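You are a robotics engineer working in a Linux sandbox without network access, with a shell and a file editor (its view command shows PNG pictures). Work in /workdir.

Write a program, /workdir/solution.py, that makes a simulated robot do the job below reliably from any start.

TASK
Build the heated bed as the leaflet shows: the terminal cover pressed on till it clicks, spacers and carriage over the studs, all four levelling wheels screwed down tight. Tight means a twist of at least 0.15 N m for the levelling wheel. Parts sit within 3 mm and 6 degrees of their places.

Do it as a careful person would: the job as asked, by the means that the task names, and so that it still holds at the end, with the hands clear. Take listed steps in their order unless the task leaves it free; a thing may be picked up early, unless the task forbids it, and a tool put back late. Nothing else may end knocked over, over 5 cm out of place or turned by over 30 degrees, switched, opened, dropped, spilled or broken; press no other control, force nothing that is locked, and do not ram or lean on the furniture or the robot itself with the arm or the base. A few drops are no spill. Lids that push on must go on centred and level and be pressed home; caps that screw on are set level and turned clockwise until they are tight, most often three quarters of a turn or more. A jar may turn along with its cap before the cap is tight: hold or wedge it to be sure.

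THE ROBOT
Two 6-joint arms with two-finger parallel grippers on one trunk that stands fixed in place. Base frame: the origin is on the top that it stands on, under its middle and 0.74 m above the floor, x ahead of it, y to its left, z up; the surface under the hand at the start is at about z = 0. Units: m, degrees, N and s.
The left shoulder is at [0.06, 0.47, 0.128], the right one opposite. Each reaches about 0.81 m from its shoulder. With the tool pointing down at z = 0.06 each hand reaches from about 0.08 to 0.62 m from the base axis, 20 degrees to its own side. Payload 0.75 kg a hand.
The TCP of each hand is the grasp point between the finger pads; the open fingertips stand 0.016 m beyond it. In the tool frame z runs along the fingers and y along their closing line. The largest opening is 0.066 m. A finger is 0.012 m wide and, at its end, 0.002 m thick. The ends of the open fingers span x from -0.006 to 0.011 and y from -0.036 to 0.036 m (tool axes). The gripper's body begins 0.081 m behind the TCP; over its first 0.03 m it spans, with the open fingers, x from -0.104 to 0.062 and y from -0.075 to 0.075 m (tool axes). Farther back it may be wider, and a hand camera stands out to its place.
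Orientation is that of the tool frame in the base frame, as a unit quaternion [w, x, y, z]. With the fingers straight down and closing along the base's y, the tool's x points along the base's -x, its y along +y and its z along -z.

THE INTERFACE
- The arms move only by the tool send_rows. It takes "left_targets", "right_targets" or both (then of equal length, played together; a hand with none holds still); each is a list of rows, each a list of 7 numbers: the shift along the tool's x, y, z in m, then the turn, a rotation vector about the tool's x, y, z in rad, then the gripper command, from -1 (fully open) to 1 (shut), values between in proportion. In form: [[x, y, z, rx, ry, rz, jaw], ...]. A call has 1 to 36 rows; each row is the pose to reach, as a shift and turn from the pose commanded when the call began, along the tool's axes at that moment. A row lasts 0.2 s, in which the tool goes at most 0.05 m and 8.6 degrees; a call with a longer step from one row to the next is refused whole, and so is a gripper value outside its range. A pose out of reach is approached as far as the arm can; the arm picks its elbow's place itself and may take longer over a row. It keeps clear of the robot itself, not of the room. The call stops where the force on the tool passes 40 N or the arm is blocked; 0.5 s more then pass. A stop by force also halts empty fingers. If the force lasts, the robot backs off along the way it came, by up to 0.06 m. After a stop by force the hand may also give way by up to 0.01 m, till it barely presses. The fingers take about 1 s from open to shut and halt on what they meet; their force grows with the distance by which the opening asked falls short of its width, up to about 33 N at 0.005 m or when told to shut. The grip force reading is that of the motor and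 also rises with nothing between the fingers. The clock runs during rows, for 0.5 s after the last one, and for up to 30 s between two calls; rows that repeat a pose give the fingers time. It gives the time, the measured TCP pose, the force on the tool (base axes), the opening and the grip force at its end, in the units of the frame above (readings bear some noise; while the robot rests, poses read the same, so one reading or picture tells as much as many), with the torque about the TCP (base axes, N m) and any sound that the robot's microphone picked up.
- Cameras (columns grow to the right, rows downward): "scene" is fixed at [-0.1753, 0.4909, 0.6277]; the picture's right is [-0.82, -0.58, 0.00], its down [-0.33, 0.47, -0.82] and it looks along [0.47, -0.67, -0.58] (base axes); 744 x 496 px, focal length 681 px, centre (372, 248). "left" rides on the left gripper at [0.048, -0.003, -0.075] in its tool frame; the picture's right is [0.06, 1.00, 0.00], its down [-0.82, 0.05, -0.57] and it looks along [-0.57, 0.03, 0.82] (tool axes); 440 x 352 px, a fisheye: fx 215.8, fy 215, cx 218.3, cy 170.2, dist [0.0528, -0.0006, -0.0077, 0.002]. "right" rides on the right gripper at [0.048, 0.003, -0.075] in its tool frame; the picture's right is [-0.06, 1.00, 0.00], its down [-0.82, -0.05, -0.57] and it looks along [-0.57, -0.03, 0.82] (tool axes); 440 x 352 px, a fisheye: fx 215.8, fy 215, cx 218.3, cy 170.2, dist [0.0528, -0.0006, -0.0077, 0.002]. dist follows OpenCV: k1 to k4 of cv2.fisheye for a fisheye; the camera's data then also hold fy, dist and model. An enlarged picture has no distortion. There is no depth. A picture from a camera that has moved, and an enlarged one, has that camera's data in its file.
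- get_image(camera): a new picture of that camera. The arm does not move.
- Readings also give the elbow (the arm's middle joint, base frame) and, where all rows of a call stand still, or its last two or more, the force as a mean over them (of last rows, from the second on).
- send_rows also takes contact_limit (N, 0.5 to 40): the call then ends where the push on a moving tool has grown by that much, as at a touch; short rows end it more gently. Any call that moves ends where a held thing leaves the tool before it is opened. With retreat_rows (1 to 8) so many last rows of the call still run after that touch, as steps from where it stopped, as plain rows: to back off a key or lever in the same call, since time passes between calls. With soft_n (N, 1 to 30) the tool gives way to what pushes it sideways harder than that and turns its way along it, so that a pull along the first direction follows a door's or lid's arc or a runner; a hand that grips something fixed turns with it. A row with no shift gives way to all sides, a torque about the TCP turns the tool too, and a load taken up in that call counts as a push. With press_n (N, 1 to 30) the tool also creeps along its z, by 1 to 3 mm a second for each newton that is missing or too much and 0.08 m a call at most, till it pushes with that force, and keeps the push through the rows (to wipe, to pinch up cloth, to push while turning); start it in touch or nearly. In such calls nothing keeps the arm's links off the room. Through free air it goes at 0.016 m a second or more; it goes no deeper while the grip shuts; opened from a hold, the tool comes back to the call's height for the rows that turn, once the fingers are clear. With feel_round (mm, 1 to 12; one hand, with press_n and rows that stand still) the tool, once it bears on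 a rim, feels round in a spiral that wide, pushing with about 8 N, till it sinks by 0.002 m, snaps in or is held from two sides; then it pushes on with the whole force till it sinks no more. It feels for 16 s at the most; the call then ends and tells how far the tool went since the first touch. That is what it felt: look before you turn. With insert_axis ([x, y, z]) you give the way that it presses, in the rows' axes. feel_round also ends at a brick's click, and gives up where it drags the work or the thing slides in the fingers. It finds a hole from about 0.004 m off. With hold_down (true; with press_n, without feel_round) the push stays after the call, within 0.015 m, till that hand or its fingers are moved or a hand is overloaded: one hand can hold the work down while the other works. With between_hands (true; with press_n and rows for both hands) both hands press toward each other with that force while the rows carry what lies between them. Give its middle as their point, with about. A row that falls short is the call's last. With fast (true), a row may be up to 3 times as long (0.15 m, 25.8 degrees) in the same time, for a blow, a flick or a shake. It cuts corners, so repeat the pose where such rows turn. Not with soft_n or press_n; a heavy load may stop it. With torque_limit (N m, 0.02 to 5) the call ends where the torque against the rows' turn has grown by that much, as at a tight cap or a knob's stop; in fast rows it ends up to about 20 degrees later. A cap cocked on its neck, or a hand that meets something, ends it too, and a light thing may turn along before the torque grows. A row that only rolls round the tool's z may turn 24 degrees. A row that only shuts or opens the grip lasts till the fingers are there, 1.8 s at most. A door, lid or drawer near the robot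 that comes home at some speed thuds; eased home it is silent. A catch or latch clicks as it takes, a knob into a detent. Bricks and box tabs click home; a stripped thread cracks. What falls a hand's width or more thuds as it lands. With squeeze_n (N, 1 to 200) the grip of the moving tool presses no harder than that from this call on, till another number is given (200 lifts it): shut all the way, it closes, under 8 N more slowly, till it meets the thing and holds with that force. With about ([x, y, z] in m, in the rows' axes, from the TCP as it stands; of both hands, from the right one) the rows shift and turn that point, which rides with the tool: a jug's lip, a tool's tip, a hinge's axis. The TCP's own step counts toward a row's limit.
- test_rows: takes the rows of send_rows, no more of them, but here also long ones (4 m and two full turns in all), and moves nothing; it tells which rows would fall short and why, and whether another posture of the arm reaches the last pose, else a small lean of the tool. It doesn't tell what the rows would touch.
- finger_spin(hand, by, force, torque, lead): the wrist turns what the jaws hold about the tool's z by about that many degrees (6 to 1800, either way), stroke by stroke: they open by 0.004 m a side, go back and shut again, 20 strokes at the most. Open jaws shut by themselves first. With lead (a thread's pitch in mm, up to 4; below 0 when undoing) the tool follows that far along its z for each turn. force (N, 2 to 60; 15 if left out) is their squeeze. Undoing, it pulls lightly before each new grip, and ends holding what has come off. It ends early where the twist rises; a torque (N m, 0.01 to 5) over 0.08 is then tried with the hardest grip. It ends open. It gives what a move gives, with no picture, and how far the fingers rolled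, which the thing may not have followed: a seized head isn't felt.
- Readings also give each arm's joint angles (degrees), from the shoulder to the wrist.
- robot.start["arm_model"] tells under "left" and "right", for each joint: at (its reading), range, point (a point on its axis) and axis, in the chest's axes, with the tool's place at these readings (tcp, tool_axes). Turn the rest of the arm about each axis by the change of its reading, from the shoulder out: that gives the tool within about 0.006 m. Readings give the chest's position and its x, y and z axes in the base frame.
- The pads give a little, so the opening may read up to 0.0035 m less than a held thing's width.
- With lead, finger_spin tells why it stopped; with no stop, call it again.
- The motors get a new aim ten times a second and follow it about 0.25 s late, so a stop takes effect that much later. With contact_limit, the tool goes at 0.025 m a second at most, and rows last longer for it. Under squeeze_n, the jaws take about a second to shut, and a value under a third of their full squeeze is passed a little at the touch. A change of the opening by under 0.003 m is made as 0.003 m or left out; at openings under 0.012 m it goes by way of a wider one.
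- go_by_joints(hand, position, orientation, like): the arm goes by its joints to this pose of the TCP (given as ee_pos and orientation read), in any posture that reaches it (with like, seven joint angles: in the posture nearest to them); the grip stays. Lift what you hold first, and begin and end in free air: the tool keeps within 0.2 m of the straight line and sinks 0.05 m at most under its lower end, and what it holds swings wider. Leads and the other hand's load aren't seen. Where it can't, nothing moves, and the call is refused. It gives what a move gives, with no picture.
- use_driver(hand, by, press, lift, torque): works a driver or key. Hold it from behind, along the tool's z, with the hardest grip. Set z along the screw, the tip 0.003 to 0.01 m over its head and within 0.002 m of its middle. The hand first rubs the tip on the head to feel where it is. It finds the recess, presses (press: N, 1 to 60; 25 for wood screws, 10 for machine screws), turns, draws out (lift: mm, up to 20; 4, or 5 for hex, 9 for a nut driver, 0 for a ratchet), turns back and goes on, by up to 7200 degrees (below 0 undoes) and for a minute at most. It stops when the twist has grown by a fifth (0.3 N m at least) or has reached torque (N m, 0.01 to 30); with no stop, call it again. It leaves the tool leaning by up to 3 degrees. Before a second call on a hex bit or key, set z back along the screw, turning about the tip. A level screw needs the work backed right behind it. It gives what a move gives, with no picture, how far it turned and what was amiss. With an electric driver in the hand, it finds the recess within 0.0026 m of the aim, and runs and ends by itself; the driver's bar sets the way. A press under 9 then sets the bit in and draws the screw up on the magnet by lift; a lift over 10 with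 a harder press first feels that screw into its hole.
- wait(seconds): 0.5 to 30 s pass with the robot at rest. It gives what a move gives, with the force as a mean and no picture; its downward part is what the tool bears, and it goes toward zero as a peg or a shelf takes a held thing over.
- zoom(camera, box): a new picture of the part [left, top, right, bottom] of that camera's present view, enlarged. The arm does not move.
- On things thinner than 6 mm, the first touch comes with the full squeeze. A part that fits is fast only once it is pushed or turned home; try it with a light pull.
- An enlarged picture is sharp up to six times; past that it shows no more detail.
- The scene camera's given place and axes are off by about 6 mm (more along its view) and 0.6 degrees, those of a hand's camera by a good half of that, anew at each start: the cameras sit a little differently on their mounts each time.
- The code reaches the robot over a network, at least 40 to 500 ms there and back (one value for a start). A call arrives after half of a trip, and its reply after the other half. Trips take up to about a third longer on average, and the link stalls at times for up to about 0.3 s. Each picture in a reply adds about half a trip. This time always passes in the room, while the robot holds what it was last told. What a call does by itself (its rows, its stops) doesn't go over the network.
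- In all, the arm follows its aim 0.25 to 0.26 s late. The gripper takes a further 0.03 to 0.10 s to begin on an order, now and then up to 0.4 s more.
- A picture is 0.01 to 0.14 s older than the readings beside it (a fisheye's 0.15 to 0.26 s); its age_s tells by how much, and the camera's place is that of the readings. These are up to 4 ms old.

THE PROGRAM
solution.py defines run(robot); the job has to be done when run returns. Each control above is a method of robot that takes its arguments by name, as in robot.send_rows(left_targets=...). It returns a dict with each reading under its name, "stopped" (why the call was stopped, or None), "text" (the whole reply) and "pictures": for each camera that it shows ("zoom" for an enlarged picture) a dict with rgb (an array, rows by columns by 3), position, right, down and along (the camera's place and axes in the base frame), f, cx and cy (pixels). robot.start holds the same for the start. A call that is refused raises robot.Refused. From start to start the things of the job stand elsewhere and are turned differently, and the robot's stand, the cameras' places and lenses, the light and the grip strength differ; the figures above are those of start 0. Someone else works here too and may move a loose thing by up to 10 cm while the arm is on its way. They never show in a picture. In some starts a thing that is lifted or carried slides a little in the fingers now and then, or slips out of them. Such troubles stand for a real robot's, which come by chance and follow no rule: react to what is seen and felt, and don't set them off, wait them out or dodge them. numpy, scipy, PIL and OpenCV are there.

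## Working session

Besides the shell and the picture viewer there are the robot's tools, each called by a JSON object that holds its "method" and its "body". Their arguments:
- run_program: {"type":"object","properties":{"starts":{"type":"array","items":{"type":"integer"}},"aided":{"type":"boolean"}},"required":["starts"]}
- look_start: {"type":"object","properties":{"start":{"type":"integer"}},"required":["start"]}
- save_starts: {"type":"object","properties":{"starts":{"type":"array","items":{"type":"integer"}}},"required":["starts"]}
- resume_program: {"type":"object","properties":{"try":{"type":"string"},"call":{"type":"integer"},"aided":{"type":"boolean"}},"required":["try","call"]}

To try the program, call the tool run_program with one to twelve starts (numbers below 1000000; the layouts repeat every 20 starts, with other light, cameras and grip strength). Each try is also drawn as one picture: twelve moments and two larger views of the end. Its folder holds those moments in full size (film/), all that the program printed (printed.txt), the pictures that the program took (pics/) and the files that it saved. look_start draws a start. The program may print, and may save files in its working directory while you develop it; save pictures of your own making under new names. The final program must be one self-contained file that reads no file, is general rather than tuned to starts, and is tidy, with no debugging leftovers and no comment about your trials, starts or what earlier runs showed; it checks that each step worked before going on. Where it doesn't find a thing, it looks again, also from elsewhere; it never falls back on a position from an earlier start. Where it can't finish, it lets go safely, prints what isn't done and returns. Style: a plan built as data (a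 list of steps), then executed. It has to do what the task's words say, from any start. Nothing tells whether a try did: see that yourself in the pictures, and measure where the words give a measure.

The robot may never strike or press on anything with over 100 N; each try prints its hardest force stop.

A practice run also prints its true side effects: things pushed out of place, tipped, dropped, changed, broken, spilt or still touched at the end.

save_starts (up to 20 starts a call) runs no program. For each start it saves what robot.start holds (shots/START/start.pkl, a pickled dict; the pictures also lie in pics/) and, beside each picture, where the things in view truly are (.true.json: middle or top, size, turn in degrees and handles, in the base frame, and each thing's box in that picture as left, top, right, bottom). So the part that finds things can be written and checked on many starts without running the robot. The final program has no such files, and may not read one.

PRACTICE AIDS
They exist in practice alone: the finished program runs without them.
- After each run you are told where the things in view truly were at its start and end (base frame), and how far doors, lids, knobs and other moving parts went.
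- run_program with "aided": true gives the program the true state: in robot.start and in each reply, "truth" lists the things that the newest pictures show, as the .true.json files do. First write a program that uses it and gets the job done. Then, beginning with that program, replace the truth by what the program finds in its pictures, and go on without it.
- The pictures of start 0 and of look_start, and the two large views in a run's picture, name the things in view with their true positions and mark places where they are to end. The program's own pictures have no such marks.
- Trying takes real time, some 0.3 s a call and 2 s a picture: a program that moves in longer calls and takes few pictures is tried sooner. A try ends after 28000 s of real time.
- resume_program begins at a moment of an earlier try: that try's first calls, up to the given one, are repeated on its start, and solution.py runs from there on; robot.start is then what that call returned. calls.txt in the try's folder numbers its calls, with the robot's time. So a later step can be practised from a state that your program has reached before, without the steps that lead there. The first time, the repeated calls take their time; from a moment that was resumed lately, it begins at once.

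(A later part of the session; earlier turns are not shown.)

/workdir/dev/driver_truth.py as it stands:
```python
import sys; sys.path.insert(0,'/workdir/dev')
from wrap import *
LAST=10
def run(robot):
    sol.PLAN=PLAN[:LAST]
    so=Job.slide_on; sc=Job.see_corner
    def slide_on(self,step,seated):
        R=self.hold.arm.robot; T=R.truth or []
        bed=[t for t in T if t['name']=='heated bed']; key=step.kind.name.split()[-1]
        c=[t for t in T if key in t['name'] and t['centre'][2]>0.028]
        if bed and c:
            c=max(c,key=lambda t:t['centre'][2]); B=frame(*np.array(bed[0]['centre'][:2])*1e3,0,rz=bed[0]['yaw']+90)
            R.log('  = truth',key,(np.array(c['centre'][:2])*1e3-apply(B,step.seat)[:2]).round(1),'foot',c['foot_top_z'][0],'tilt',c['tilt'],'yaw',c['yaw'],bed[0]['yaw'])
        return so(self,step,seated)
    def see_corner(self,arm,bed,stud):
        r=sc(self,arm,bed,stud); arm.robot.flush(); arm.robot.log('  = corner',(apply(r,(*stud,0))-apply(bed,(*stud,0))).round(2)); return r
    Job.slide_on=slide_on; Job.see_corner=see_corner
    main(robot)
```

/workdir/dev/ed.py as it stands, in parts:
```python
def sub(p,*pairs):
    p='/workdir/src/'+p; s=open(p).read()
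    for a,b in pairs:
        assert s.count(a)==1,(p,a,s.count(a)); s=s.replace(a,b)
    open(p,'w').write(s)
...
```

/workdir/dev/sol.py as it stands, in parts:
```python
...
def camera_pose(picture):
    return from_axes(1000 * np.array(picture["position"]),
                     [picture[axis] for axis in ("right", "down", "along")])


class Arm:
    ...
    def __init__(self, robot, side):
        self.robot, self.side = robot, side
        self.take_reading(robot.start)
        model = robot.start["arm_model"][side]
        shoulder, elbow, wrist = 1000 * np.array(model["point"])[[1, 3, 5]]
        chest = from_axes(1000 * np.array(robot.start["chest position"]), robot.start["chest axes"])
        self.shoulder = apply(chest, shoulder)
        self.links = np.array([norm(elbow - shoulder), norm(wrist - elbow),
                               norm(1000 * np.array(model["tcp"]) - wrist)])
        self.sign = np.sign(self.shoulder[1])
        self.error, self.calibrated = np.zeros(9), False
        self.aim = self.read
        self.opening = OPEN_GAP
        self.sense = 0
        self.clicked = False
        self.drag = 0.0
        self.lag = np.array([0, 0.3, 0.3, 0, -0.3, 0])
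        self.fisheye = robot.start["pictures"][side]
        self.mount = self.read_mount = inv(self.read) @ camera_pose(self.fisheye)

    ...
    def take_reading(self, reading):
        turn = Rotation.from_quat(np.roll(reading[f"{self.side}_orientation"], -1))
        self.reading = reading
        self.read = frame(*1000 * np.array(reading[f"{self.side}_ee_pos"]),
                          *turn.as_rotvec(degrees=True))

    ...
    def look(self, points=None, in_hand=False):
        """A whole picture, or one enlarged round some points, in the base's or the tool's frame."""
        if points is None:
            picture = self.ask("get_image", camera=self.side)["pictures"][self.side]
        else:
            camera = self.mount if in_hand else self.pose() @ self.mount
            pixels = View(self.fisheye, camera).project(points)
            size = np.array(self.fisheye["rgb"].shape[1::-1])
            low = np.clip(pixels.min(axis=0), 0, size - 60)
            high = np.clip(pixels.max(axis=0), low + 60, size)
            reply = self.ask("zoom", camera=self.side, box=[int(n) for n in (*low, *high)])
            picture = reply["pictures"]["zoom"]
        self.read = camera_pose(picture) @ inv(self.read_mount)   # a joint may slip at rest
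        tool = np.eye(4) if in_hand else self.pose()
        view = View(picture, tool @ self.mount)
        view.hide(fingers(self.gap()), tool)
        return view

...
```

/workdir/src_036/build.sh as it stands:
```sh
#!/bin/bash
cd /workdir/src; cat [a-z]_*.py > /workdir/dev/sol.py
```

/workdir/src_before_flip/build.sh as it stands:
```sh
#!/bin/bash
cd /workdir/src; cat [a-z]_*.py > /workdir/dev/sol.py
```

```bash
cd /workdir && PYTHONPATH=dev python3 - <<'EOF'
from ed import *
sub('d_arm.py',
("self.mount = self.read_mount = inv(self.read) @ camera_pose(self.fisheye)","self.mount = inv(self.read) @ camera_pose(self.fisheye)"),
("        self.reading = reading\n","        self.reading, self.last_picture = reading, None\n"),
("""        self.read = camera_pose(picture) @ inv(self.read_mount)   # a joint may slip at rest
""","""        if self.last_picture:   # a joint may have slipped since
            self.read = camera_pose(picture) @ inv(camera_pose(self.last_picture)) @ self.read
        self.last_picture = picture
"""))
EOF
./build.sh; awk 'length>100' dev/sol.py; sed -n '/def look(self, points/,/return view/p' src/d_arm.py; sed -i 's/^LAST=10/LAST=6/' dev/driver_truth.py; cp dev/driver_truth.py solution.py
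```

```text
    def look(self, points=None, in_hand=False):
        """A whole picture, or one enlarged round some points, in the base's or the tool's frame."""
        if points is None:
            picture = self.ask("get_image", camera=self.side)["pictures"][self.side]
        else:
            camera = self.mount if in_hand else self.pose() @ self.mount
            pixels = View(self.fisheye, camera).project(points)
            size = np.array(self.fisheye["rgb"].shape[1::-1])
            low = np.clip(pixels.min(axis=0), 0, size - 60)
            high = np.clip(pixels.max(axis=0), low + 60, size)
            reply = self.ask("zoom", camera=self.side, box=[int(n) for n in (*low, *high)])
            picture = reply["pictures"]["zoom"]
        if self.last_picture:   # a joint may have slipped since
            self.read = camera_pose(picture) @ inv(camera_pose(self.last_picture)) @ self.read
        self.last_picture = picture
        tool = np.eye(4) if in_hand else self.pose()
        view = View(picture, tool @ self.mount)
        view.hide(fingers(self.gap()), tool)
        return view
```

{"method": "run_program", "body": {"starts": [43,18,34,3], "aided": true}}

```text
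start 43: the program ran to its end; ended at 998 s after 495 calls; force stops 0; side effects: none; picture: runs/041_start43/film.png
truly, at the start (base frame, m): silicone spacer middle [0.301, 0.223, 0.009], turned 175.0 degrees; silicone spacer middle [0.25, -0.061, 0.019], turned -4.0 degrees; silicone spacer middle [0.203, 0.128, 0.009], turned 62.0 degrees; silicone spacer middle [0.184, -0.183, 0.009], turned 31.0 degrees; bed carriage middle [0.39, 0.12, 0.019], turned -84.0 degrees; terminal cover middle [0.245, -0.237, 0.017], turned -173.0 degrees; levelling wheel middle [0.335, -0.172, 0.016], turned 56.0 degrees; levelling wheel middle [0.318, -0.28, 0.016], turned -67.0 degrees; levelling wheel middle [0.452, -0.202, 0.016], turned -81.0 degrees; levelling wheel middle [0.452, -0.13, 0.016], turned -33.0 degrees; heated bed middle [0.35, -0.06, 0.027], turned -90.0 degrees; bed kit board middle [0.35, -0.06, 0.008], turned -90.0 degrees; heated bed leaflet middle [0.617, -0.04, 0.133], turned -84.0 degrees; folded teal t-shirt middle [0.322, -0.5, 0.052], turned -90.0 degrees; folded teal t-shirt middle [0.333, -0.501, 0.031], turned -89.0 degrees; folded teal t-shirt middle [0.324, -0.498, 0.01], turned -91.0 degrees
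truly, at the end (base frame, m): silicone spacer middle [0.301, 0.223, 0.009], turned 175.0 degrees; silicone spacer middle [0.25, -0.061, 0.019], turned -4.0 degrees; silicone spacer middle [0.203, 0.128, 0.009], turned 62.0 degrees; silicone spacer middle [0.361, -0.108, 0.019], turned -154.0 degrees; bed carriage middle [0.39, 0.12, 0.019], turned -84.0 degrees; terminal cover middle [0.416, -0.291, 0.022], turned 91.0 degrees; levelling wheel middle [0.335, -0.172, 0.016], turned 56.0 degrees; levelling wheel middle [0.318, -0.28, 0.016], turned -67.0 degrees; levelling wheel middle [0.452, -0.202, 0.016], turned -81.0 degrees; levelling wheel middle [0.452, -0.13, 0.016], turned -33.0 degrees; teal t-shirt middle [0.365, 0.423, 0.039], its own corners (two of the hem, then the upper outer ends) [[0.361, 0.343, 0.006], [0.342, 0.419, 0.005], [0.464, 0.44, 0.005], [0.292, 0.363, 0.007]], the middle of its top edge [0.418, 0.514, 0.005], 17% lying open; folded teal t-shirt middle [0.322, -0.5, 0.052], turned -90.0 degrees; heated bed middle [0.371, -0.292, 0.034], turned -89.0 degrees; washing tub middle [0.375, 0.415, 0.03], turned 0.0 degrees; folded teal t-shirt middle [0.333, -0.501, 0.031], turned -89.0 degrees; folded teal t-shirt middle [0.324, -0.498, 0.01], turned -91.0 degrees
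put a spacer over stud 1: the spacer has tilted in the fingers
put a spacer over stud 1: the bed's rim is not where it was expected
put a spacer over stud 1: the bed's rim is not where it was expected
put a spacer over stud 1: the bed's rim is not where it was expected
put a spacer over stud 1: the bed's rim is not where it was expected
put a spacer over stud 1: the bed's rim is not where it was expected
put a spacer over stud 1: the bed's rim is not where it was expected
put a spacer over stud 1: the bed's rim is not where it was expected
put a spacer over stud 1: the bed's rim is not where it was expected
put a spacer over stud 1: the bed's rim is not where it was expected
Not done: put a spacer over stud 1
Not done: put a spacer over stud 2
Not done: put a spacer over stud 3
Not done: put a spacer over stud 4
Not done: put the carriage over the studs

start 18: the program ran to its end; ended at 530 s after 308 calls; force stops 0; side effects: none; picture: runs/041_start18/film.png
truly, at the start (base frame, m): silicone spacer middle [0.228, 0.196, 0.019], turned 11.0 degrees; silicone spacer middle [0.216, 0.011, 0.009], turned 152.0 degrees; silicone spacer middle [0.198, 0.131, 0.009], turned 93.0 degrees; silicone spacer middle [0.294, 0.033, 0.019], turned 28.0 degrees; bed carriage middle [0.419, 0.144, 0.019], turned 94.0 degrees; terminal cover middle [0.227, -0.178, 0.017], turned 178.0 degrees; levelling wheel middle [0.33, -0.2, 0.016], turned -90.0 degrees; levelling wheel middle [0.379, -0.26, 0.016], turned -178.0 degrees; levelling wheel middle [0.415, -0.2, 0.016], turned -44.0 degrees; levelling wheel middle [0.445, -0.119, 0.016], turned -112.0 degrees; heated bed middle [0.35, -0.06, 0.027], turned -90.0 degrees; bed kit board middle [0.35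, -0.06, 0.008], turned -90.0 degrees; heated bed leaflet middle [0.599, -0.156, 0.133], turned -87.0 degrees; teal t-shirt middle [0.365, 0.423, 0.039], its own corners (two of the hem, then the upper outer ends) [[0.361, 0.343, 0.006], [0.342, 0.419, 0.005], [0.464, 0.44, 0.005], [0.292, 0.363, 0.007]], the middle of its top edge [0.418, 0.514, 0.005], 17% lying open; washing tub middle [0.375, 0.415, 0.03], turned 0.0 degrees; folded teal t-shirt middle [0.322, -0.5, 0.052], turned -90.0 degrees
truly, at the end (base frame, m): silicone spacer middle [0.391, -0.107, 0.023], turned -52.0 degrees; silicone spacer middle [0.391, -0.011, 0.023], turned -166.0 degrees; silicone spacer middle [0.311, -0.012, 0.023], turned -69.0 degrees; silicone spacer middle [0.311, -0.107, 0.023], turned -137.0 degrees; bed carriage middle [0.351, -0.06, 0.04], turned 90.0 degrees; terminal cover middle [0.397, -0.059, 0.02], turned 90.0 degrees; levelling wheel middle [0.33, -0.2, 0.016], turned -90.0 degrees; levelling wheel middle [0.379, -0.26, 0.016], turned -178.0 degrees; levelling wheel middle [0.415, -0.2, 0.016], turned -44.0 degrees; levelling wheel middle [0.445, -0.119, 0.016], turned -112.0 degrees; teal t-shirt middle [0.365, 0.423, 0.039], its own corners (two of the hem, then the upper outer ends) [[0.361, 0.343, 0.006], [0.342, 0.419, 0.005], [0.464, 0.44, 0.005], [0.292, 0.363, 0.007]], the middle of its top edge [0.418, 0.514, 0.005], 17% lying open; folded teal t-shirt middle [0.322, -0.5, 0.052], turned -90.0 degrees; washing tub middle [0.375, 0.415, 0.03], turned 0.0 degrees; folded teal t-shirt middle [0.333, -0.501, 0.031], turned -89.0 degrees; folded teal t-shirt middle [0.324, -0.498, 0.01], turned -91.0 degrees; heated bed middle [0.351, -0.059, 0.027], turned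 -90.0 degrees
The bed is built.

start 34: the program ran to its end; ended at 524 s after 330 calls; force stops 0; side effects: none; picture: runs/041_start34/film.png
truly, at the start (base frame, m): silicone spacer middle [0.218, 0.22, 0.009], turned 159.0 degrees; silicone spacer middle [0.201, 0.113, 0.009], turned -107.0 degrees; silicone spacer middle [0.288, 0.15, 0.019], turned 36.0 degrees; silicone spacer middle [0.302, 0.104, 0.019], turned 79.0 degrees; bed carriage middle [0.4, 0.157, 0.019], turned -108.0 degrees; terminal cover middle [0.219, -0.044, 0.014], turned -170.0 degrees; levelling wheel middle [0.448, -0.273, 0.016], turned -40.0 degrees; levelling wheel middle [0.379, -0.258, 0.016], turned 163.0 degrees; levelling wheel middle [0.454, -0.02, 0.016], turned -11.0 degrees; levelling wheel middle [0.417, -0.16, 0.016], turned -168.0 degrees; heated bed middle [0.35, -0.06, 0.027], turned -90.0 degrees; bed kit board middle [0.35, -0.06, 0.008], turned -90.0 degrees; teal t-shirt middle [0.365, 0.423, 0.039], its own corners (two of the hem, then the upper outer ends) [[0.361, 0.343, 0.006], [0.342, 0.419, 0.005], [0.464, 0.44, 0.005], [0.292, 0.363, 0.007]], the middle of its top edge [0.418, 0.514, 0.005], 17% lying open; heated bed leaflet middle [0.636, -0.136, 0.133], turned -95.0 degrees; washing tub middle [0.375, 0.415, 0.03], turned 0.0 degrees; folded teal t-shirt middle [0.322, -0.5, 0.052], turned -90.0 degrees
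truly, at the end (base frame, m): silicone spacer middle [0.389, -0.108, 0.023], turned -59.0 degrees; silicone spacer middle [0.389, -0.012, 0.023], turned -140.0 degrees; silicone spacer middle [0.309, -0.012, 0.023], turned -70.0 degrees; silicone spacer middle [0.31, -0.109, 0.023], turned -138.0 degrees; bed carriage middle [0.349, -0.061, 0.04], turned 90.0 degrees; terminal cover middle [0.395, -0.06, 0.02], turned 90.0 degrees; levelling wheel middle [0.448, -0.273, 0.016], turned -40.0 degrees; levelling wheel middle [0.379, -0.258, 0.016], turned 163.0 degrees; levelling wheel middle [0.454, -0.02, 0.016], turned -11.0 degrees; levelling wheel middle [0.417, -0.16, 0.016], turned -168.0 degrees; teal t-shirt middle [0.365, 0.423, 0.039], its own corners (two of the hem, then the upper outer ends) [[0.361, 0.343, 0.006], [0.342, 0.419, 0.005], [0.464, 0.44, 0.005], [0.292, 0.363, 0.007]], the middle of its top edge [0.418, 0.514, 0.005], 17% lying open; folded teal t-shirt middle [0.322, -0.5, 0.052], turned -90.0 degrees; washing tub middle [0.375, 0.415, 0.03], turned 0.0 degrees; folded teal t-shirt middle [0.333, -0.501, 0.031], turned -89.0 degrees; folded teal t-shirt middle [0.324, -0.498, 0.01], turned -91.0 degrees; heated bed middle [0.349, -0.06, 0.027], turned -90.0 degrees
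put a spacer over stud 3: the spacer has been moved
The bed is built.

start 3: the program ran to its end; ended at 476 s after 305 calls; force stops 0; side effects: none; picture: runs/041_start3/film.png
truly, at the start (base frame, m): silicone spacer middle [0.301, 0.223, 0.009], turned 175.0 degrees; silicone spacer middle [0.25, -0.061, 0.019], turned -4.0 degrees; silicone spacer middle [0.203, 0.128, 0.009], turned 62.0 degrees; silicone spacer middle [0.184, -0.183, 0.009], turned 31.0 degrees; bed carriage middle [0.39, 0.12, 0.019], turned -84.0 degrees; terminal cover middle [0.245, -0.237, 0.017], turned -173.0 degrees; levelling wheel middle [0.335, -0.172, 0.016], turned 56.0 degrees; levelling wheel middle [0.318, -0.28, 0.016], turned -67.0 degrees; levelling wheel middle [0.452, -0.202, 0.016], turned -81.0 degrees; levelling wheel middle [0.452, -0.13, 0.016], turned -33.0 degrees; heated bed middle [0.35, -0.06, 0.027], turned -90.0 degrees; bed kit board middle [0.35, -0.06, 0.008], turned -90.0 degrees; teal t-shirt middle [0.365, 0.423, 0.039], its own corners (two of the hem, then the upper outer ends) [[0.361, 0.343, 0.006], [0.342, 0.419, 0.005], [0.464, 0.44, 0.005], [0.292, 0.363, 0.007]], the middle of its top edge [0.418, 0.514, 0.005], 17% lying open; washing tub middle [0.375, 0.415, 0.03], turned 0.0 degrees; heated bed leaflet middle [0.617, -0.04, 0.133], turned -84.0 degrees; folded teal t-shirt middle [0.322, -0.5, 0.052], turned -90.0 degrees
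truly, at the end (base frame, m): silicone spacer middle [0.391, -0.107, 0.023], turned -60.0 degrees; silicone spacer middle [0.312, -0.107, 0.023], turned 86.0 degrees; silicone spacer middle [0.311, -0.012, 0.023], turned -122.0 degrees; silicone spacer middle [0.391, -0.011, 0.023], turned 28.0 degrees; bed carriage middle [0.352, -0.06, 0.04], turned -90.0 degrees; terminal cover middle [0.397, -0.059, 0.02], turned 90.0 degrees; levelling wheel middle [0.335, -0.172, 0.016], turned 56.0 degrees; levelling wheel middle [0.318, -0.28, 0.016], turned -67.0 degrees; levelling wheel middle [0.452, -0.202, 0.016], turned -81.0 degrees; levelling wheel middle [0.452, -0.13, 0.016], turned -33.0 degrees; teal t-shirt middle [0.365, 0.423, 0.039], its own corners (two of the hem, then the upper outer ends) [[0.361, 0.343, 0.006], [0.342, 0.419, 0.005], [0.464, 0.44, 0.005], [0.292, 0.363, 0.007]], the middle of its top edge [0.418, 0.514, 0.005], 17% lying open; folded teal t-shirt middle [0.322, -0.5, 0.052], turned -90.0 degrees; washing tub middle [0.375, 0.415, 0.03], turned 0.0 degrees; folded teal t-shirt middle [0.333, -0.501, 0.031], turned -89.0 degrees; folded teal t-shirt middle [0.324, -0.498, 0.01], turned -91.0 degrees; heated bed middle [0.351, -0.059, 0.027], turned -90.0 degrees
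put a spacer over stud 4: the spacer has been moved
put a spacer over stud 4: the spacer has been moved
The bed is built.
```

```bash
cd /workdir && sed -n '/stud 1/,/bed.s rim/p' runs/041_start43/log.txt | sed 's/  */ /g' | cut -c1-150 | grep -v "zoom cam" | sed -n '18,125p'
```

```text
#119 t=223 send_rows R4 [ 184.8 -179.8 46. ] F [-0.3 -0.8 -4.7] Tz -0.02 gap 14.6 9.4
 fit#120 spacer n=1 score=0.91 [ 3.2 -0.3 14.1] d [-0.4 -0.3 0.2 0.2 -0.1 -0. ] tilt 169.9
 = see_held [ 3.2 -0.3 14.1] axis [-0.17 0. -0.98] gap 14.6
> line_up spacer
#121 t=228 send_rows R18 [392.1 -7.1 100.6] F [ -7.7 -10.3 -1.9] Tz -0.06 gap 14.6 9.7
#122 t=231 send_rows R8 [392.2 -6.9 82.7] F [-0.3 1.7 3.8] Tz -0.08 gap 14.6 9.7
 = settle 1 [-1.5 2.1 0.3 0.1 0.7 0.8]
 fit#123 spacer n=1 score=0.97 [ 3.2 -0.1 14.2] d [-0. 0.1 0.1 -0.5 -0.1 0.1] tilt 170.0
 = see_held [ 3.2 -0.1 14.2] axis [-0.17 -0. -0.98] gap 14.6
 fit#124 mat n=3 score=0.96 [347.2 -54.2 12.6] d [-2.4 -0.8 -0.4 0. 0. -0. ] tilt 0.0
 fit#125 mat n=2 score=1.00 [346.4 -53.5 12.6] d [-0.9 0.8 0. -0. 0. 0. ] tilt 0.1
 = corner [-0.89 0.78 -0. ]
#126 t=235 send_rows R8 [388.8 -9.8 71.3] F [-3.2 -2.1 0.5] Tz 0.07 gap 14.6 9.7
#127 t=238 send_rows R8 [390.8 -9.9 76.5] F [0.5 1.3 1.7] Tz 0.04 gap 14.6 9.3
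#128 t=241 send_rows R8 [391.2 -10.9 73.7] F [-1.9 -2. 1.1] Tz -0.01 gap 14.6 9.8
#129 t=243 send_rows R8 [390.5 -7.9 77.1] F [0.7 1.8 2.9] Tz 0.1 gap 14.6 9.4
#130 t=246 send_rows R8 [390.1 -9.4 72.1] F [1.4 2.9 1.4] Tz -0.06 gap 14.6 9.3
#131 t=251 send_rows R8 [388. -10.5 71.2] F [-5.3 -7.5 -0.8] Tz -0.05 gap 14.6 9.6
#132 t=255 send_rows R8 [390.7 -9.4 73.4] F [-0.2 -1.6 0.8] Tz 0.08 gap 14.6 9.5
 = settle 7 [ 0.2 -0.3 -1.7 0.1 0. 0.1]
#133 t=257 send_rows R2 [391.4 -9.2 71.8] F [-5.2 -6.1 0.7] Tz -0.1 gap 14.6 9.3
 = lower 2.2 F 0.7
 fit#134 spacer n=1 score=1.00 [ 3.2 -0.2 14.2] d [ 0. -0. -0. -0.4 -0.1 0.1] tilt 170.0
 = see_held [ 3.2 -0.2 14.2] axis [-0.17 -0.01 -0.98] gap 14.6
 fit#135 mat n=3 score=0.96 [347.7 -51.6 14.6] d [ 0.4 2.7 1.6 0.5 -0. 0.2] tilt 0.5
 fit#136 mat n=2 score=1.00 [347.7 -52.2 14.6] d [-0.1 -0.5 -0. -0. 0. -0. ] tilt 0.7
 = corner [-0.05 -0.53 -0. ]
#137 t=262 send_rows R9 [391.2 -7.5 77.6] F [-1.5 -2.6 0.8] Tz 0.03 gap 14.6 9.3
 = settle 1 [-0.3 0.4 -0.1 -0.3 0.1 0.1]
#138 t=263 send_rows R2 [392.5 -5.4 75.1] F [0.6 1. 1.8] Tz 0.07 gap 14.6 9.4
 = lower 2.9 F 1.8
 fit#139 spacer n=1 score=0.95 [ 3.2 -0.2 14.2] d [-0. 0. 0. -0.5 -0.1 0.7] tilt 170.0
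 = see_held [ 3.2 -0.2 14.2] axis [-0.17 -0.02 -0.98] gap 14.6
#140 t=267 send_rows R9 [391.8 -6.5 80. ] F [-1.9 1. 0.2] Tz -0.07 gap 14.6 9.1
#141 t=270 send_rows R8 [392.4 -7.2 80.9] F [-0.4 0.1 2.3] Tz -0.07 gap 14.6 9.3
#142 t=274 send_rows R8 [392. -8.2 75.9] F [-1.5 -1.5 0.3] Tz 0.03 gap 14.6 9.7
#143 t=276 send_rows R8 [391.6 -8.9 76.9] F [-2.2 -2.6 -0.4] Tz -0.06 gap 14.6 9.7
#144 t=280 send_rows R8 [390.4 -8.1 75.7] F [-6.1 -7.5 -0.9] Tz -0.1 gap 14.6 8.9
#145 t=284 send_rows R8 [390.5 -8.2 76.7] F [-4.8 -4.7 0.1] Tz -0.03 gap 14.6 9.7
#146 t=286 send_rows R8 [392.1 -6.6 84.4] F [-0.3 1.7 2.7] Tz -0.05 gap 14.6 9.9
 = settle 7 [ 0.7 1.2 6.7 0.5 -0.5 -0.1]
#147 t=288 send_rows R5 [391.9 -6.4 67.8] F [2.2 4.3 1.1] Tz -0.07 gap 14.6 9.6
 = lower -4.4 F 1.1
 fit#148 spacer n=1 score=1.00 [ 3.3 -0.2 14.1] d [ 0.1 -0. -0.1 -0.2 -0. -0.3] tilt 170.1
 = see_held [ 3.3 -0.2 14.1] axis [-0.17 -0.02 -0.99] gap 14.6
 = truth spacer [0. 1.] foot 0.043 tilt 1 yaw 28.0 -90.0
#149 t=290 send_rows R3 [391.1 -7.8 65.6] F [-3.3 -4.5 6.9] Tz -0.08 gap 15.0 11.6
 = lower 5.0 F 6.9
#150 t=293 send_rows R10 [394.1 -3.3 57.7] F [-4.9 -5.4 20.9] Tz -0.12 gap 15.5 13.0
 = lower 21.6 F 20.9
> wiggle
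#151 t=296 send_rows R13 [394.7 -2.5 56.4] F [-4.1 -5.1 19.5] Tz -0.04 gap 15.2 11.3
#152 t=298 send_rows R7 [393.4 -6. 72.8] F [-4. -3.7 -4. ] Tz -0.04 gap 15.2 11.7
> line_up spacer
#153 t=300 send_rows R3 [393.4 -9.2 95.5] F [-3.5 -5.3 -2.4] Tz 0.03 gap 15.2 10.9
#154 t=302 send_rows R8 [392.4 -5.2 85. ] F [0.9 1.5 2.8] Tz -0.01 gap 15.2 11.4
 = settle 1 [ 0.9 1.7 2.5 0.4 -0.1 0.1]
 fit#155 spacer n=7 score=1.00 [ 5.8 -0.1 8.5] d [ 2.5 0.1 -5.6 1.1 34.4 -0.8] tilt 135.8
 = see_held [ 5.8 -0.1 8.5] axis [-0.7 0. -0.72] gap 15.2
** SAY put a spacer over stud 1: the spacer has tilted in the fingers
#156 t=304 send_rows R3 [391.7 -6.3 90.7] F [-1. 0.3 -4.3] Tz -0.05 gap 15.2 11.4
> set_down right
#157 t=309 send_rows R21 [243. -78.8 96.3] F [4. 9.7 0.3] Tz 0.07 gap 15.2 11.3
#158 t=313 send_rows R15 [ 147.4 -125. 65.1] F [0.2 1.4 2.1] Tz 0.04 gap 15.2 11.4
#159 t=315 send_rows R8 [ 147. -130.4 35.9] F [-0.2 2.1 2. ] Tz -0.07 gap 15.2 11.4
 = settle 1 [ 2.3 -2.1 -1.8 0.1 -0.3 -0.4]
#160 t=317 send_rows R6 [ 147. -130.6 23.1] F [-0.8 0.9 8.4] Tz -0.02 gap 15.2 11.1
 = lower 3.4 F 8.4
> let_go
#161 t=318 send_rows R1 [ 147.1 -130.7 23.1] F [-1. 1. 4.5] Tz 0.01 gap 15.2 11.3
#162 t=320 send_rows R3 [ 147.3 -131.1 23.5] F [-1.3 -4.4 -0.9] Tz 0.0 gap 30.2 0.1
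#163 t=322 send_rows R6 [ 148. -130.4 58.7] F [ 0.9 -0.8 -4.9] Tz -0.03 gap 30.2 0.1
> inspect spacer
#164 t=327 send_rows R21 [ 149.3 -127.9 95.4] F [ 0.8 7.7 -0.6] Tz -0.06 gap 65.9 0.0
#165 t=330 send_rows R13 [ 150.4 -129.3 92.2] F [0.4 5.6 0.5] Tz -0.05 gap 65.9 0.0
#166 get_image camera=right
 fit#167 spacer n=18 score=1.00 [ 144.5 -130.3 9.9] d [-0.5 -0.5 -0.9 0.2 -0. 0.9] tilt 0.2
 = plan right lean -10 cost 0.8 direct True closing [-0.97 0.24 0. ] 1.4s
> pick_up spacer right 
#168 t=335 send_rows R4 [ 149.3 -130.3 72.9] F [ 2.5 3.2 -1.8] Tz 0.05 gap 49.4 0.0
#169 t=337 send_rows R8 [ 146. -131.3 50.2] F [-0.8 1.2 2.2] Tz -0.09 gap 29.8 0.2
 = settle 1 [-0.3 -0.4 0. 0.3 -0.4 -0. ]
 fit#170 spacer n=2 score=1.00 [ 143.8 -130.2 9.5] d [-0.6 0.1 -0.4 0.4 0.4 -0.4] tilt 0.7
#171 t=340 send_rows R8 [ 145.9 -130.4 40.2] F [0.5 1.8 3.7] Tz -0.08 gap 29.8 0.1
 = settle 1 [ 0.2 0.5 0.2 -0.1 -0.1 0. ]
#172 t=342 send_rows R6 [ 145.7 -130.9 22.7] F [-0.1 1.7 2.9] Tz -0.07 gap 29.8 0.0
 = lower -0.0 F 2.9
#173 t=344 send_rows R3 squeeze_n=12 [ 145.9 -131.3 22.6] F [-0.6 0.2 0.3] Tz -0.05 gap 15.0 8.3
#174 t=345 send_rows R4 [ 147. -130.8 45.7] F [ 0.1 0.1 -4.3] Tz -0.05 gap 14.7 9.3
 fit#175 spacer n=1 score=1.00 [ 2.3 -0.2 13.5] d [-0.7 -0.2 0.5 -0.4 -0.1 0.4] tilt 170.4
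 = see_held [ 2.3 -0.2 13.5] axis [-0.17 -0.01 -0.99] gap 14.7
> line_up spacer
#176 t=350 send_rows R16 [390. -7. 101.8] F [ -8.5 -10.1 -2.5] Tz -0.06 gap 14.7 9.4
#177 t=353 send_rows R8 [388.9 -5.5 82.7] F [0.4 0.8 2.1] Tz 0.0 gap 14.7 9.5
 = settle 1 [-2.3 2.1 1. 0.2 0.7 0.9]
 fit#178 spacer n=1 score=0.95 [ 2.5 -0.1 13.2] d [ 0.2 0.1 -0.3 -0.6 -0. 0.6] tilt 170.4
 = see_held [ 2.5 -0.1 13.2] axis [-0.17 -0.02 -0.99] gap 14.7
 fit#179 mat n=3 score=0.92 [345.1 -51.4 15.9] d [ 0.1 -0.2 0.1 0.3 0.1 0. ] tilt 0.6
 fit#180 mat n=2 score=1.00 [344.4 -53.9 15.9] d [-0.7 -2.5 -0. 0. 0. -0. ] tilt 0.6
 = corner [-0.71 -2.54 -0. ]
#181 t=357 send_rows R8 [388.3 -11.2 75.8] F [-0.3 0.3 0.9] Tz -0.04 gap 14.7 10.0
#182 t=359 send_rows R8 [388.1 -11.1 77.1] F [-3.1 -2.1 0.6] Tz -0.08 gap 14.7 9.5
#183 t=362 send_rows R8 [389.2 -11.3 79.8] F [1.4 1.6 2.8] Tz -0.06 gap 14.7 9.5
#184 t=364 send_rows R8 [388.7 -10.9 77.7] F [-2.6 -3.1 1.3] Tz 0.05 gap 14.7 10.2
 = settle 4 [ 0.1 -0.5 -0.1 -0. -0. 0.2]
#185 t=365 send_rows R2 [389.6 -10.3 73.7] F [-0.1 0.8 2.5] Tz 0.02 gap 14.7 10.4
 = lower 1.4 F 2.5
 fit#186 spacer n=1 score=0.99 [ 2.5 -0.2 13.2] d [ 0. -0. -0. -0.1 -0. 0.2] tilt 170.4
```

View /workdir/runs/041_start43/film.png

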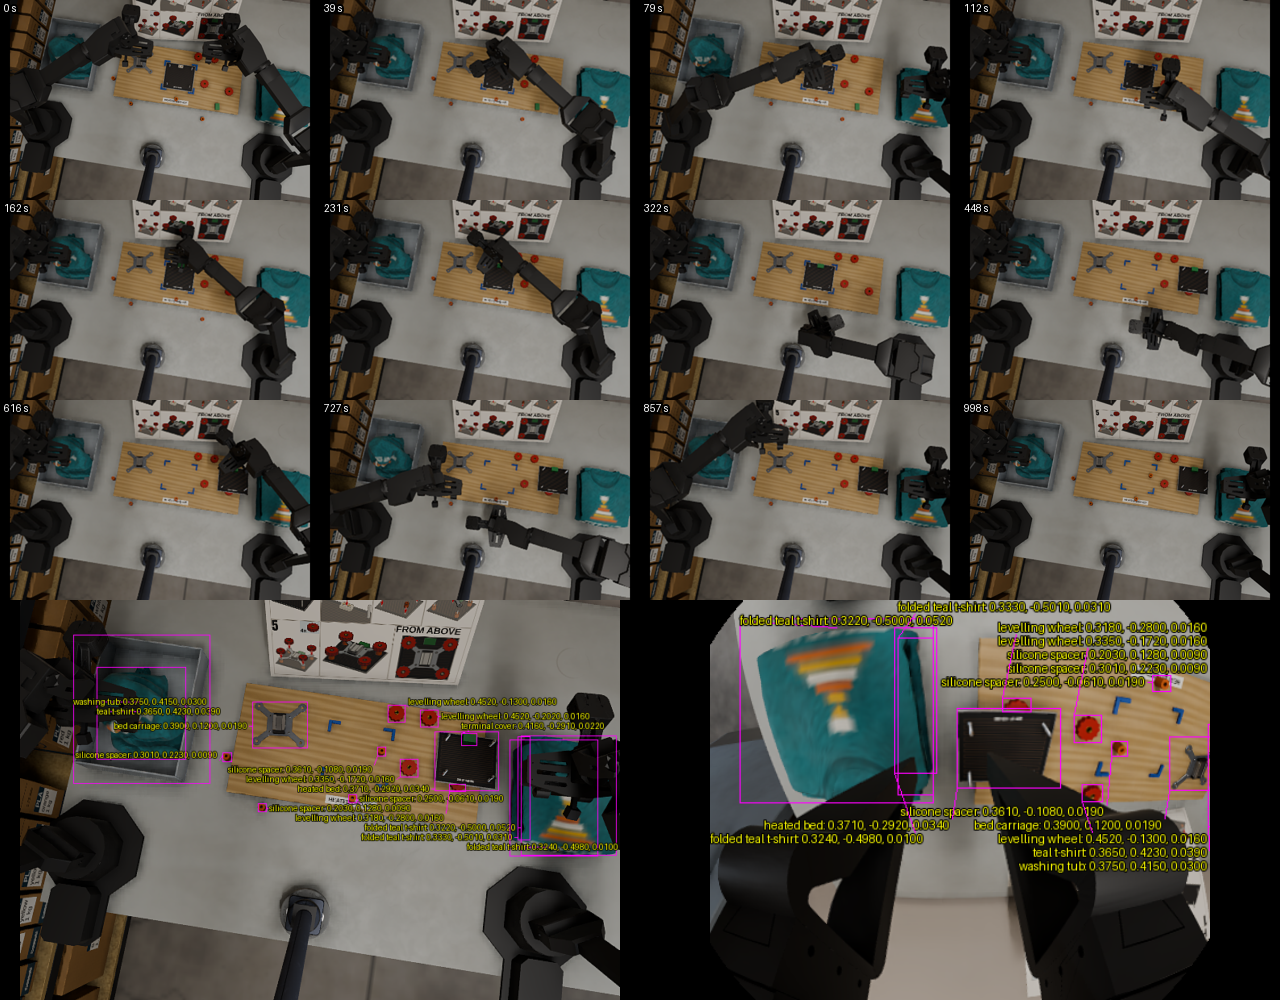

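```bash
cd /workdir && sed -n '/fit#186/,/bed.s rim/p' runs/041_start43/log.txt | sed 's/  */ /g' | cut -c1-170 | grep -v "zoom cam" | head -70; sed -n '/bed.s rim/,$p' runs/041_start43/log.txt | sed 's/  */ /g' | cut -c1-170 | grep -v "zoom cam" | head -24
```

```text
 fit#186 spacer n=1 score=0.99 [ 2.5 -0.2 13.2] d [ 0. -0. -0. -0.1 -0. 0.2] tilt 170.4
 = see_held [ 2.5 -0.2 13.2] axis [-0.17 -0.02 -0.99] gap 14.7
 fit#187 mat n=3 score=0.91 [344.7 -52.2 16.3] d [ 0. -0.2 0.1 0.4 0.1 0.1] tilt 0.6
 fit#188 mat n=2 score=1.00 [345.8 -52.2 16.3] d [ 1. -0. 0. 0. -0. -0.] tilt 0.6
 = corner [ 1.05 -0.06 0. ]
#189 t=369 send_rows R9 [390. -8.4 77.7] F [ 0.8 -0.1 2.1] Tz 0.1 gap 14.7 9.2
 = settle 1 [ 0. 0.3 -0.4 0.2 -0.2 0.1]
#190 t=371 send_rows R2 [389.8 -9.1 70.8] F [2.3 3.9 1.4] Tz -0.06 gap 14.7 9.5
 = lower -1.8 F 1.4
 fit#191 spacer n=1 score=1.00 [ 2.5 -0.1 13.2] d [ 0. 0. 0. 0.4 -0. -0.1] tilt 170.4
 = see_held [ 2.5 -0.1 13.2] axis [-0.17 -0.02 -0.99] gap 14.7
 = truth spacer [-1. 0.] foot 0.047 tilt 2 yaw -108.0 -90.0
#192 t=373 send_rows R4 [390.6 -8.4 65.7] F [1. 2.8 5.9] Tz -0.07 gap 15.2 11.7
 = lower 4.6 F 5.9
#193 t=375 send_rows R10 [392.9 -6.7 57.1] F [-6.1 -7.1 19.8] Tz -0.04 gap 15.4 11.4
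 = lower 20.5 F 19.8
> wiggle
#194 t=379 send_rows R13 [393.4 -6.1 54.9] F [-1.7 -2.2 19.1] Tz -0.02 gap 15.2 11.1
#195 t=381 send_rows R7 [391.6 -9.4 73. ] F [-3. -2.3 -5.5] Tz -0.03 gap 15.0 12.1
> line_up spacer
#196 t=382 send_rows R2 [390.5 -12. 86.6] F [-2.9 -4.4 -5.1] Tz 0.04 gap 15.0 10.8
#197 t=384 send_rows R8 [388.8 -8. 78.8] F [1. 2.6 0.8] Tz -0.11 gap 15.0 10.9
 = settle 1 [-0.2 0.4 -2.7 -0.2 0.4 -0.2]
 fit#198 spacer n=7 score=1.00 [ 3.9 -0.1 9.1] d [ 1.3 0. -4.1 0.2 15. 0.1] tilt 155.4
 = see_held [ 3.9 -0.1 9.1] axis [-0.42 -0.01 -0.91] gap 15.0
 fit#199 mat n=30 score=0.30 [335.1 -43.2 13.7] d [ 0.4 -0.1 0.3 0. 0. 0.2] tilt 0.1
** SAY put a spacer over stud 1: the bed's rim is not where it was expected
** SAY put a spacer over stud 1: the bed's rim is not where it was expected
#200 t=391 send_rows R18 [294.5 -71.6 236.1] F [-0.1 0.1 -5.6] Tz 0.1 gap 15.0 10.5
#201 get_image camera=right
 fit#201 mat n=6 score=0.82 [221. 67.1 14.6] d [ 0.5 0.1 -1.5 1.3 0.7 0.8] tilt 2.2
#202 t=394 send_rows R7 [ 373.4 -135.4 243. ] F [ 4.4 4.5 -1.3] Tz -0.02 gap 15.0 11.3
#203 get_image camera=right
 fit#203 mat n=3 score=0.33 [344. -50.8 12.5] d [-0.7 1.4 -0.5 1.2 0.4 1.6] tilt 1.2
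#204 t=398 send_rows R12 [ 213.8 -133.9 245.1] F [3.8 7.5 0.6] Tz 0.07 gap 15.0 11.4
#205 get_image camera=right
 fit#205 mat n=3 score=0.61 [342.5 -53.6 7.9] d [-2.2 -1.4 -5.1 0.7 -0.8 -2.3] tilt 1.0
#206 t=404 send_rows R19 [ 397.8 -272.3 249.2] F [-6.9 -4.5 -4.4] Tz -0.12 gap 15.0 11.2 heard: thud
#207 get_image camera=right
 fit#207 mat n=12 score=1.00 [ 368.5 -288.6 14.6] d [ 0.5 -0.6 1.6 0.9 4.1 5.5] tilt 4.2
#208 t=409 send_rows R16 [ 372. -139.3 250.6] F [-2.7 -4.1 -1.2] Tz 0.14 gap 15.0 11.2
#209 get_image camera=right
 fit#209 carriage n=6 score=0.97 [401.7 120.9 21. ] d [-0.3 -1.1 1. 0.4 -0. -4.7] tilt 0.4
#210 t=414 send_rows R12 [ 213.8 -134.8 248.1] F [3.8 8.2 3. ] Tz 0.06 gap 15.0 11.1
#211 get_image camera=right
 = survey ('ca', 402, 121) ('wh', 334, -167) ('wh', 448, -202) ('wh', 442, -127) ('wh', 299, -282) ('sp', 253, -61)
#212 t=418 send_rows R16 [ 280.6 -362.2 249. ] F [3.1 3.1 3. ] Tz -0.09 gap 15.0 10.9
#213 t=422 send_rows L15 [370.9 136.7 252.6] F [-6.7 8.9 -5.1] Tz -0.08 gap 65.9 0.1
#214 get_image camera=left
#215 t=425 send_rows L12 [212.6 132.6 247.5] F [ 3.8 -7.2 3.1] Tz -0.05 gap 65.9 0.2
#216 get_image camera=left
```

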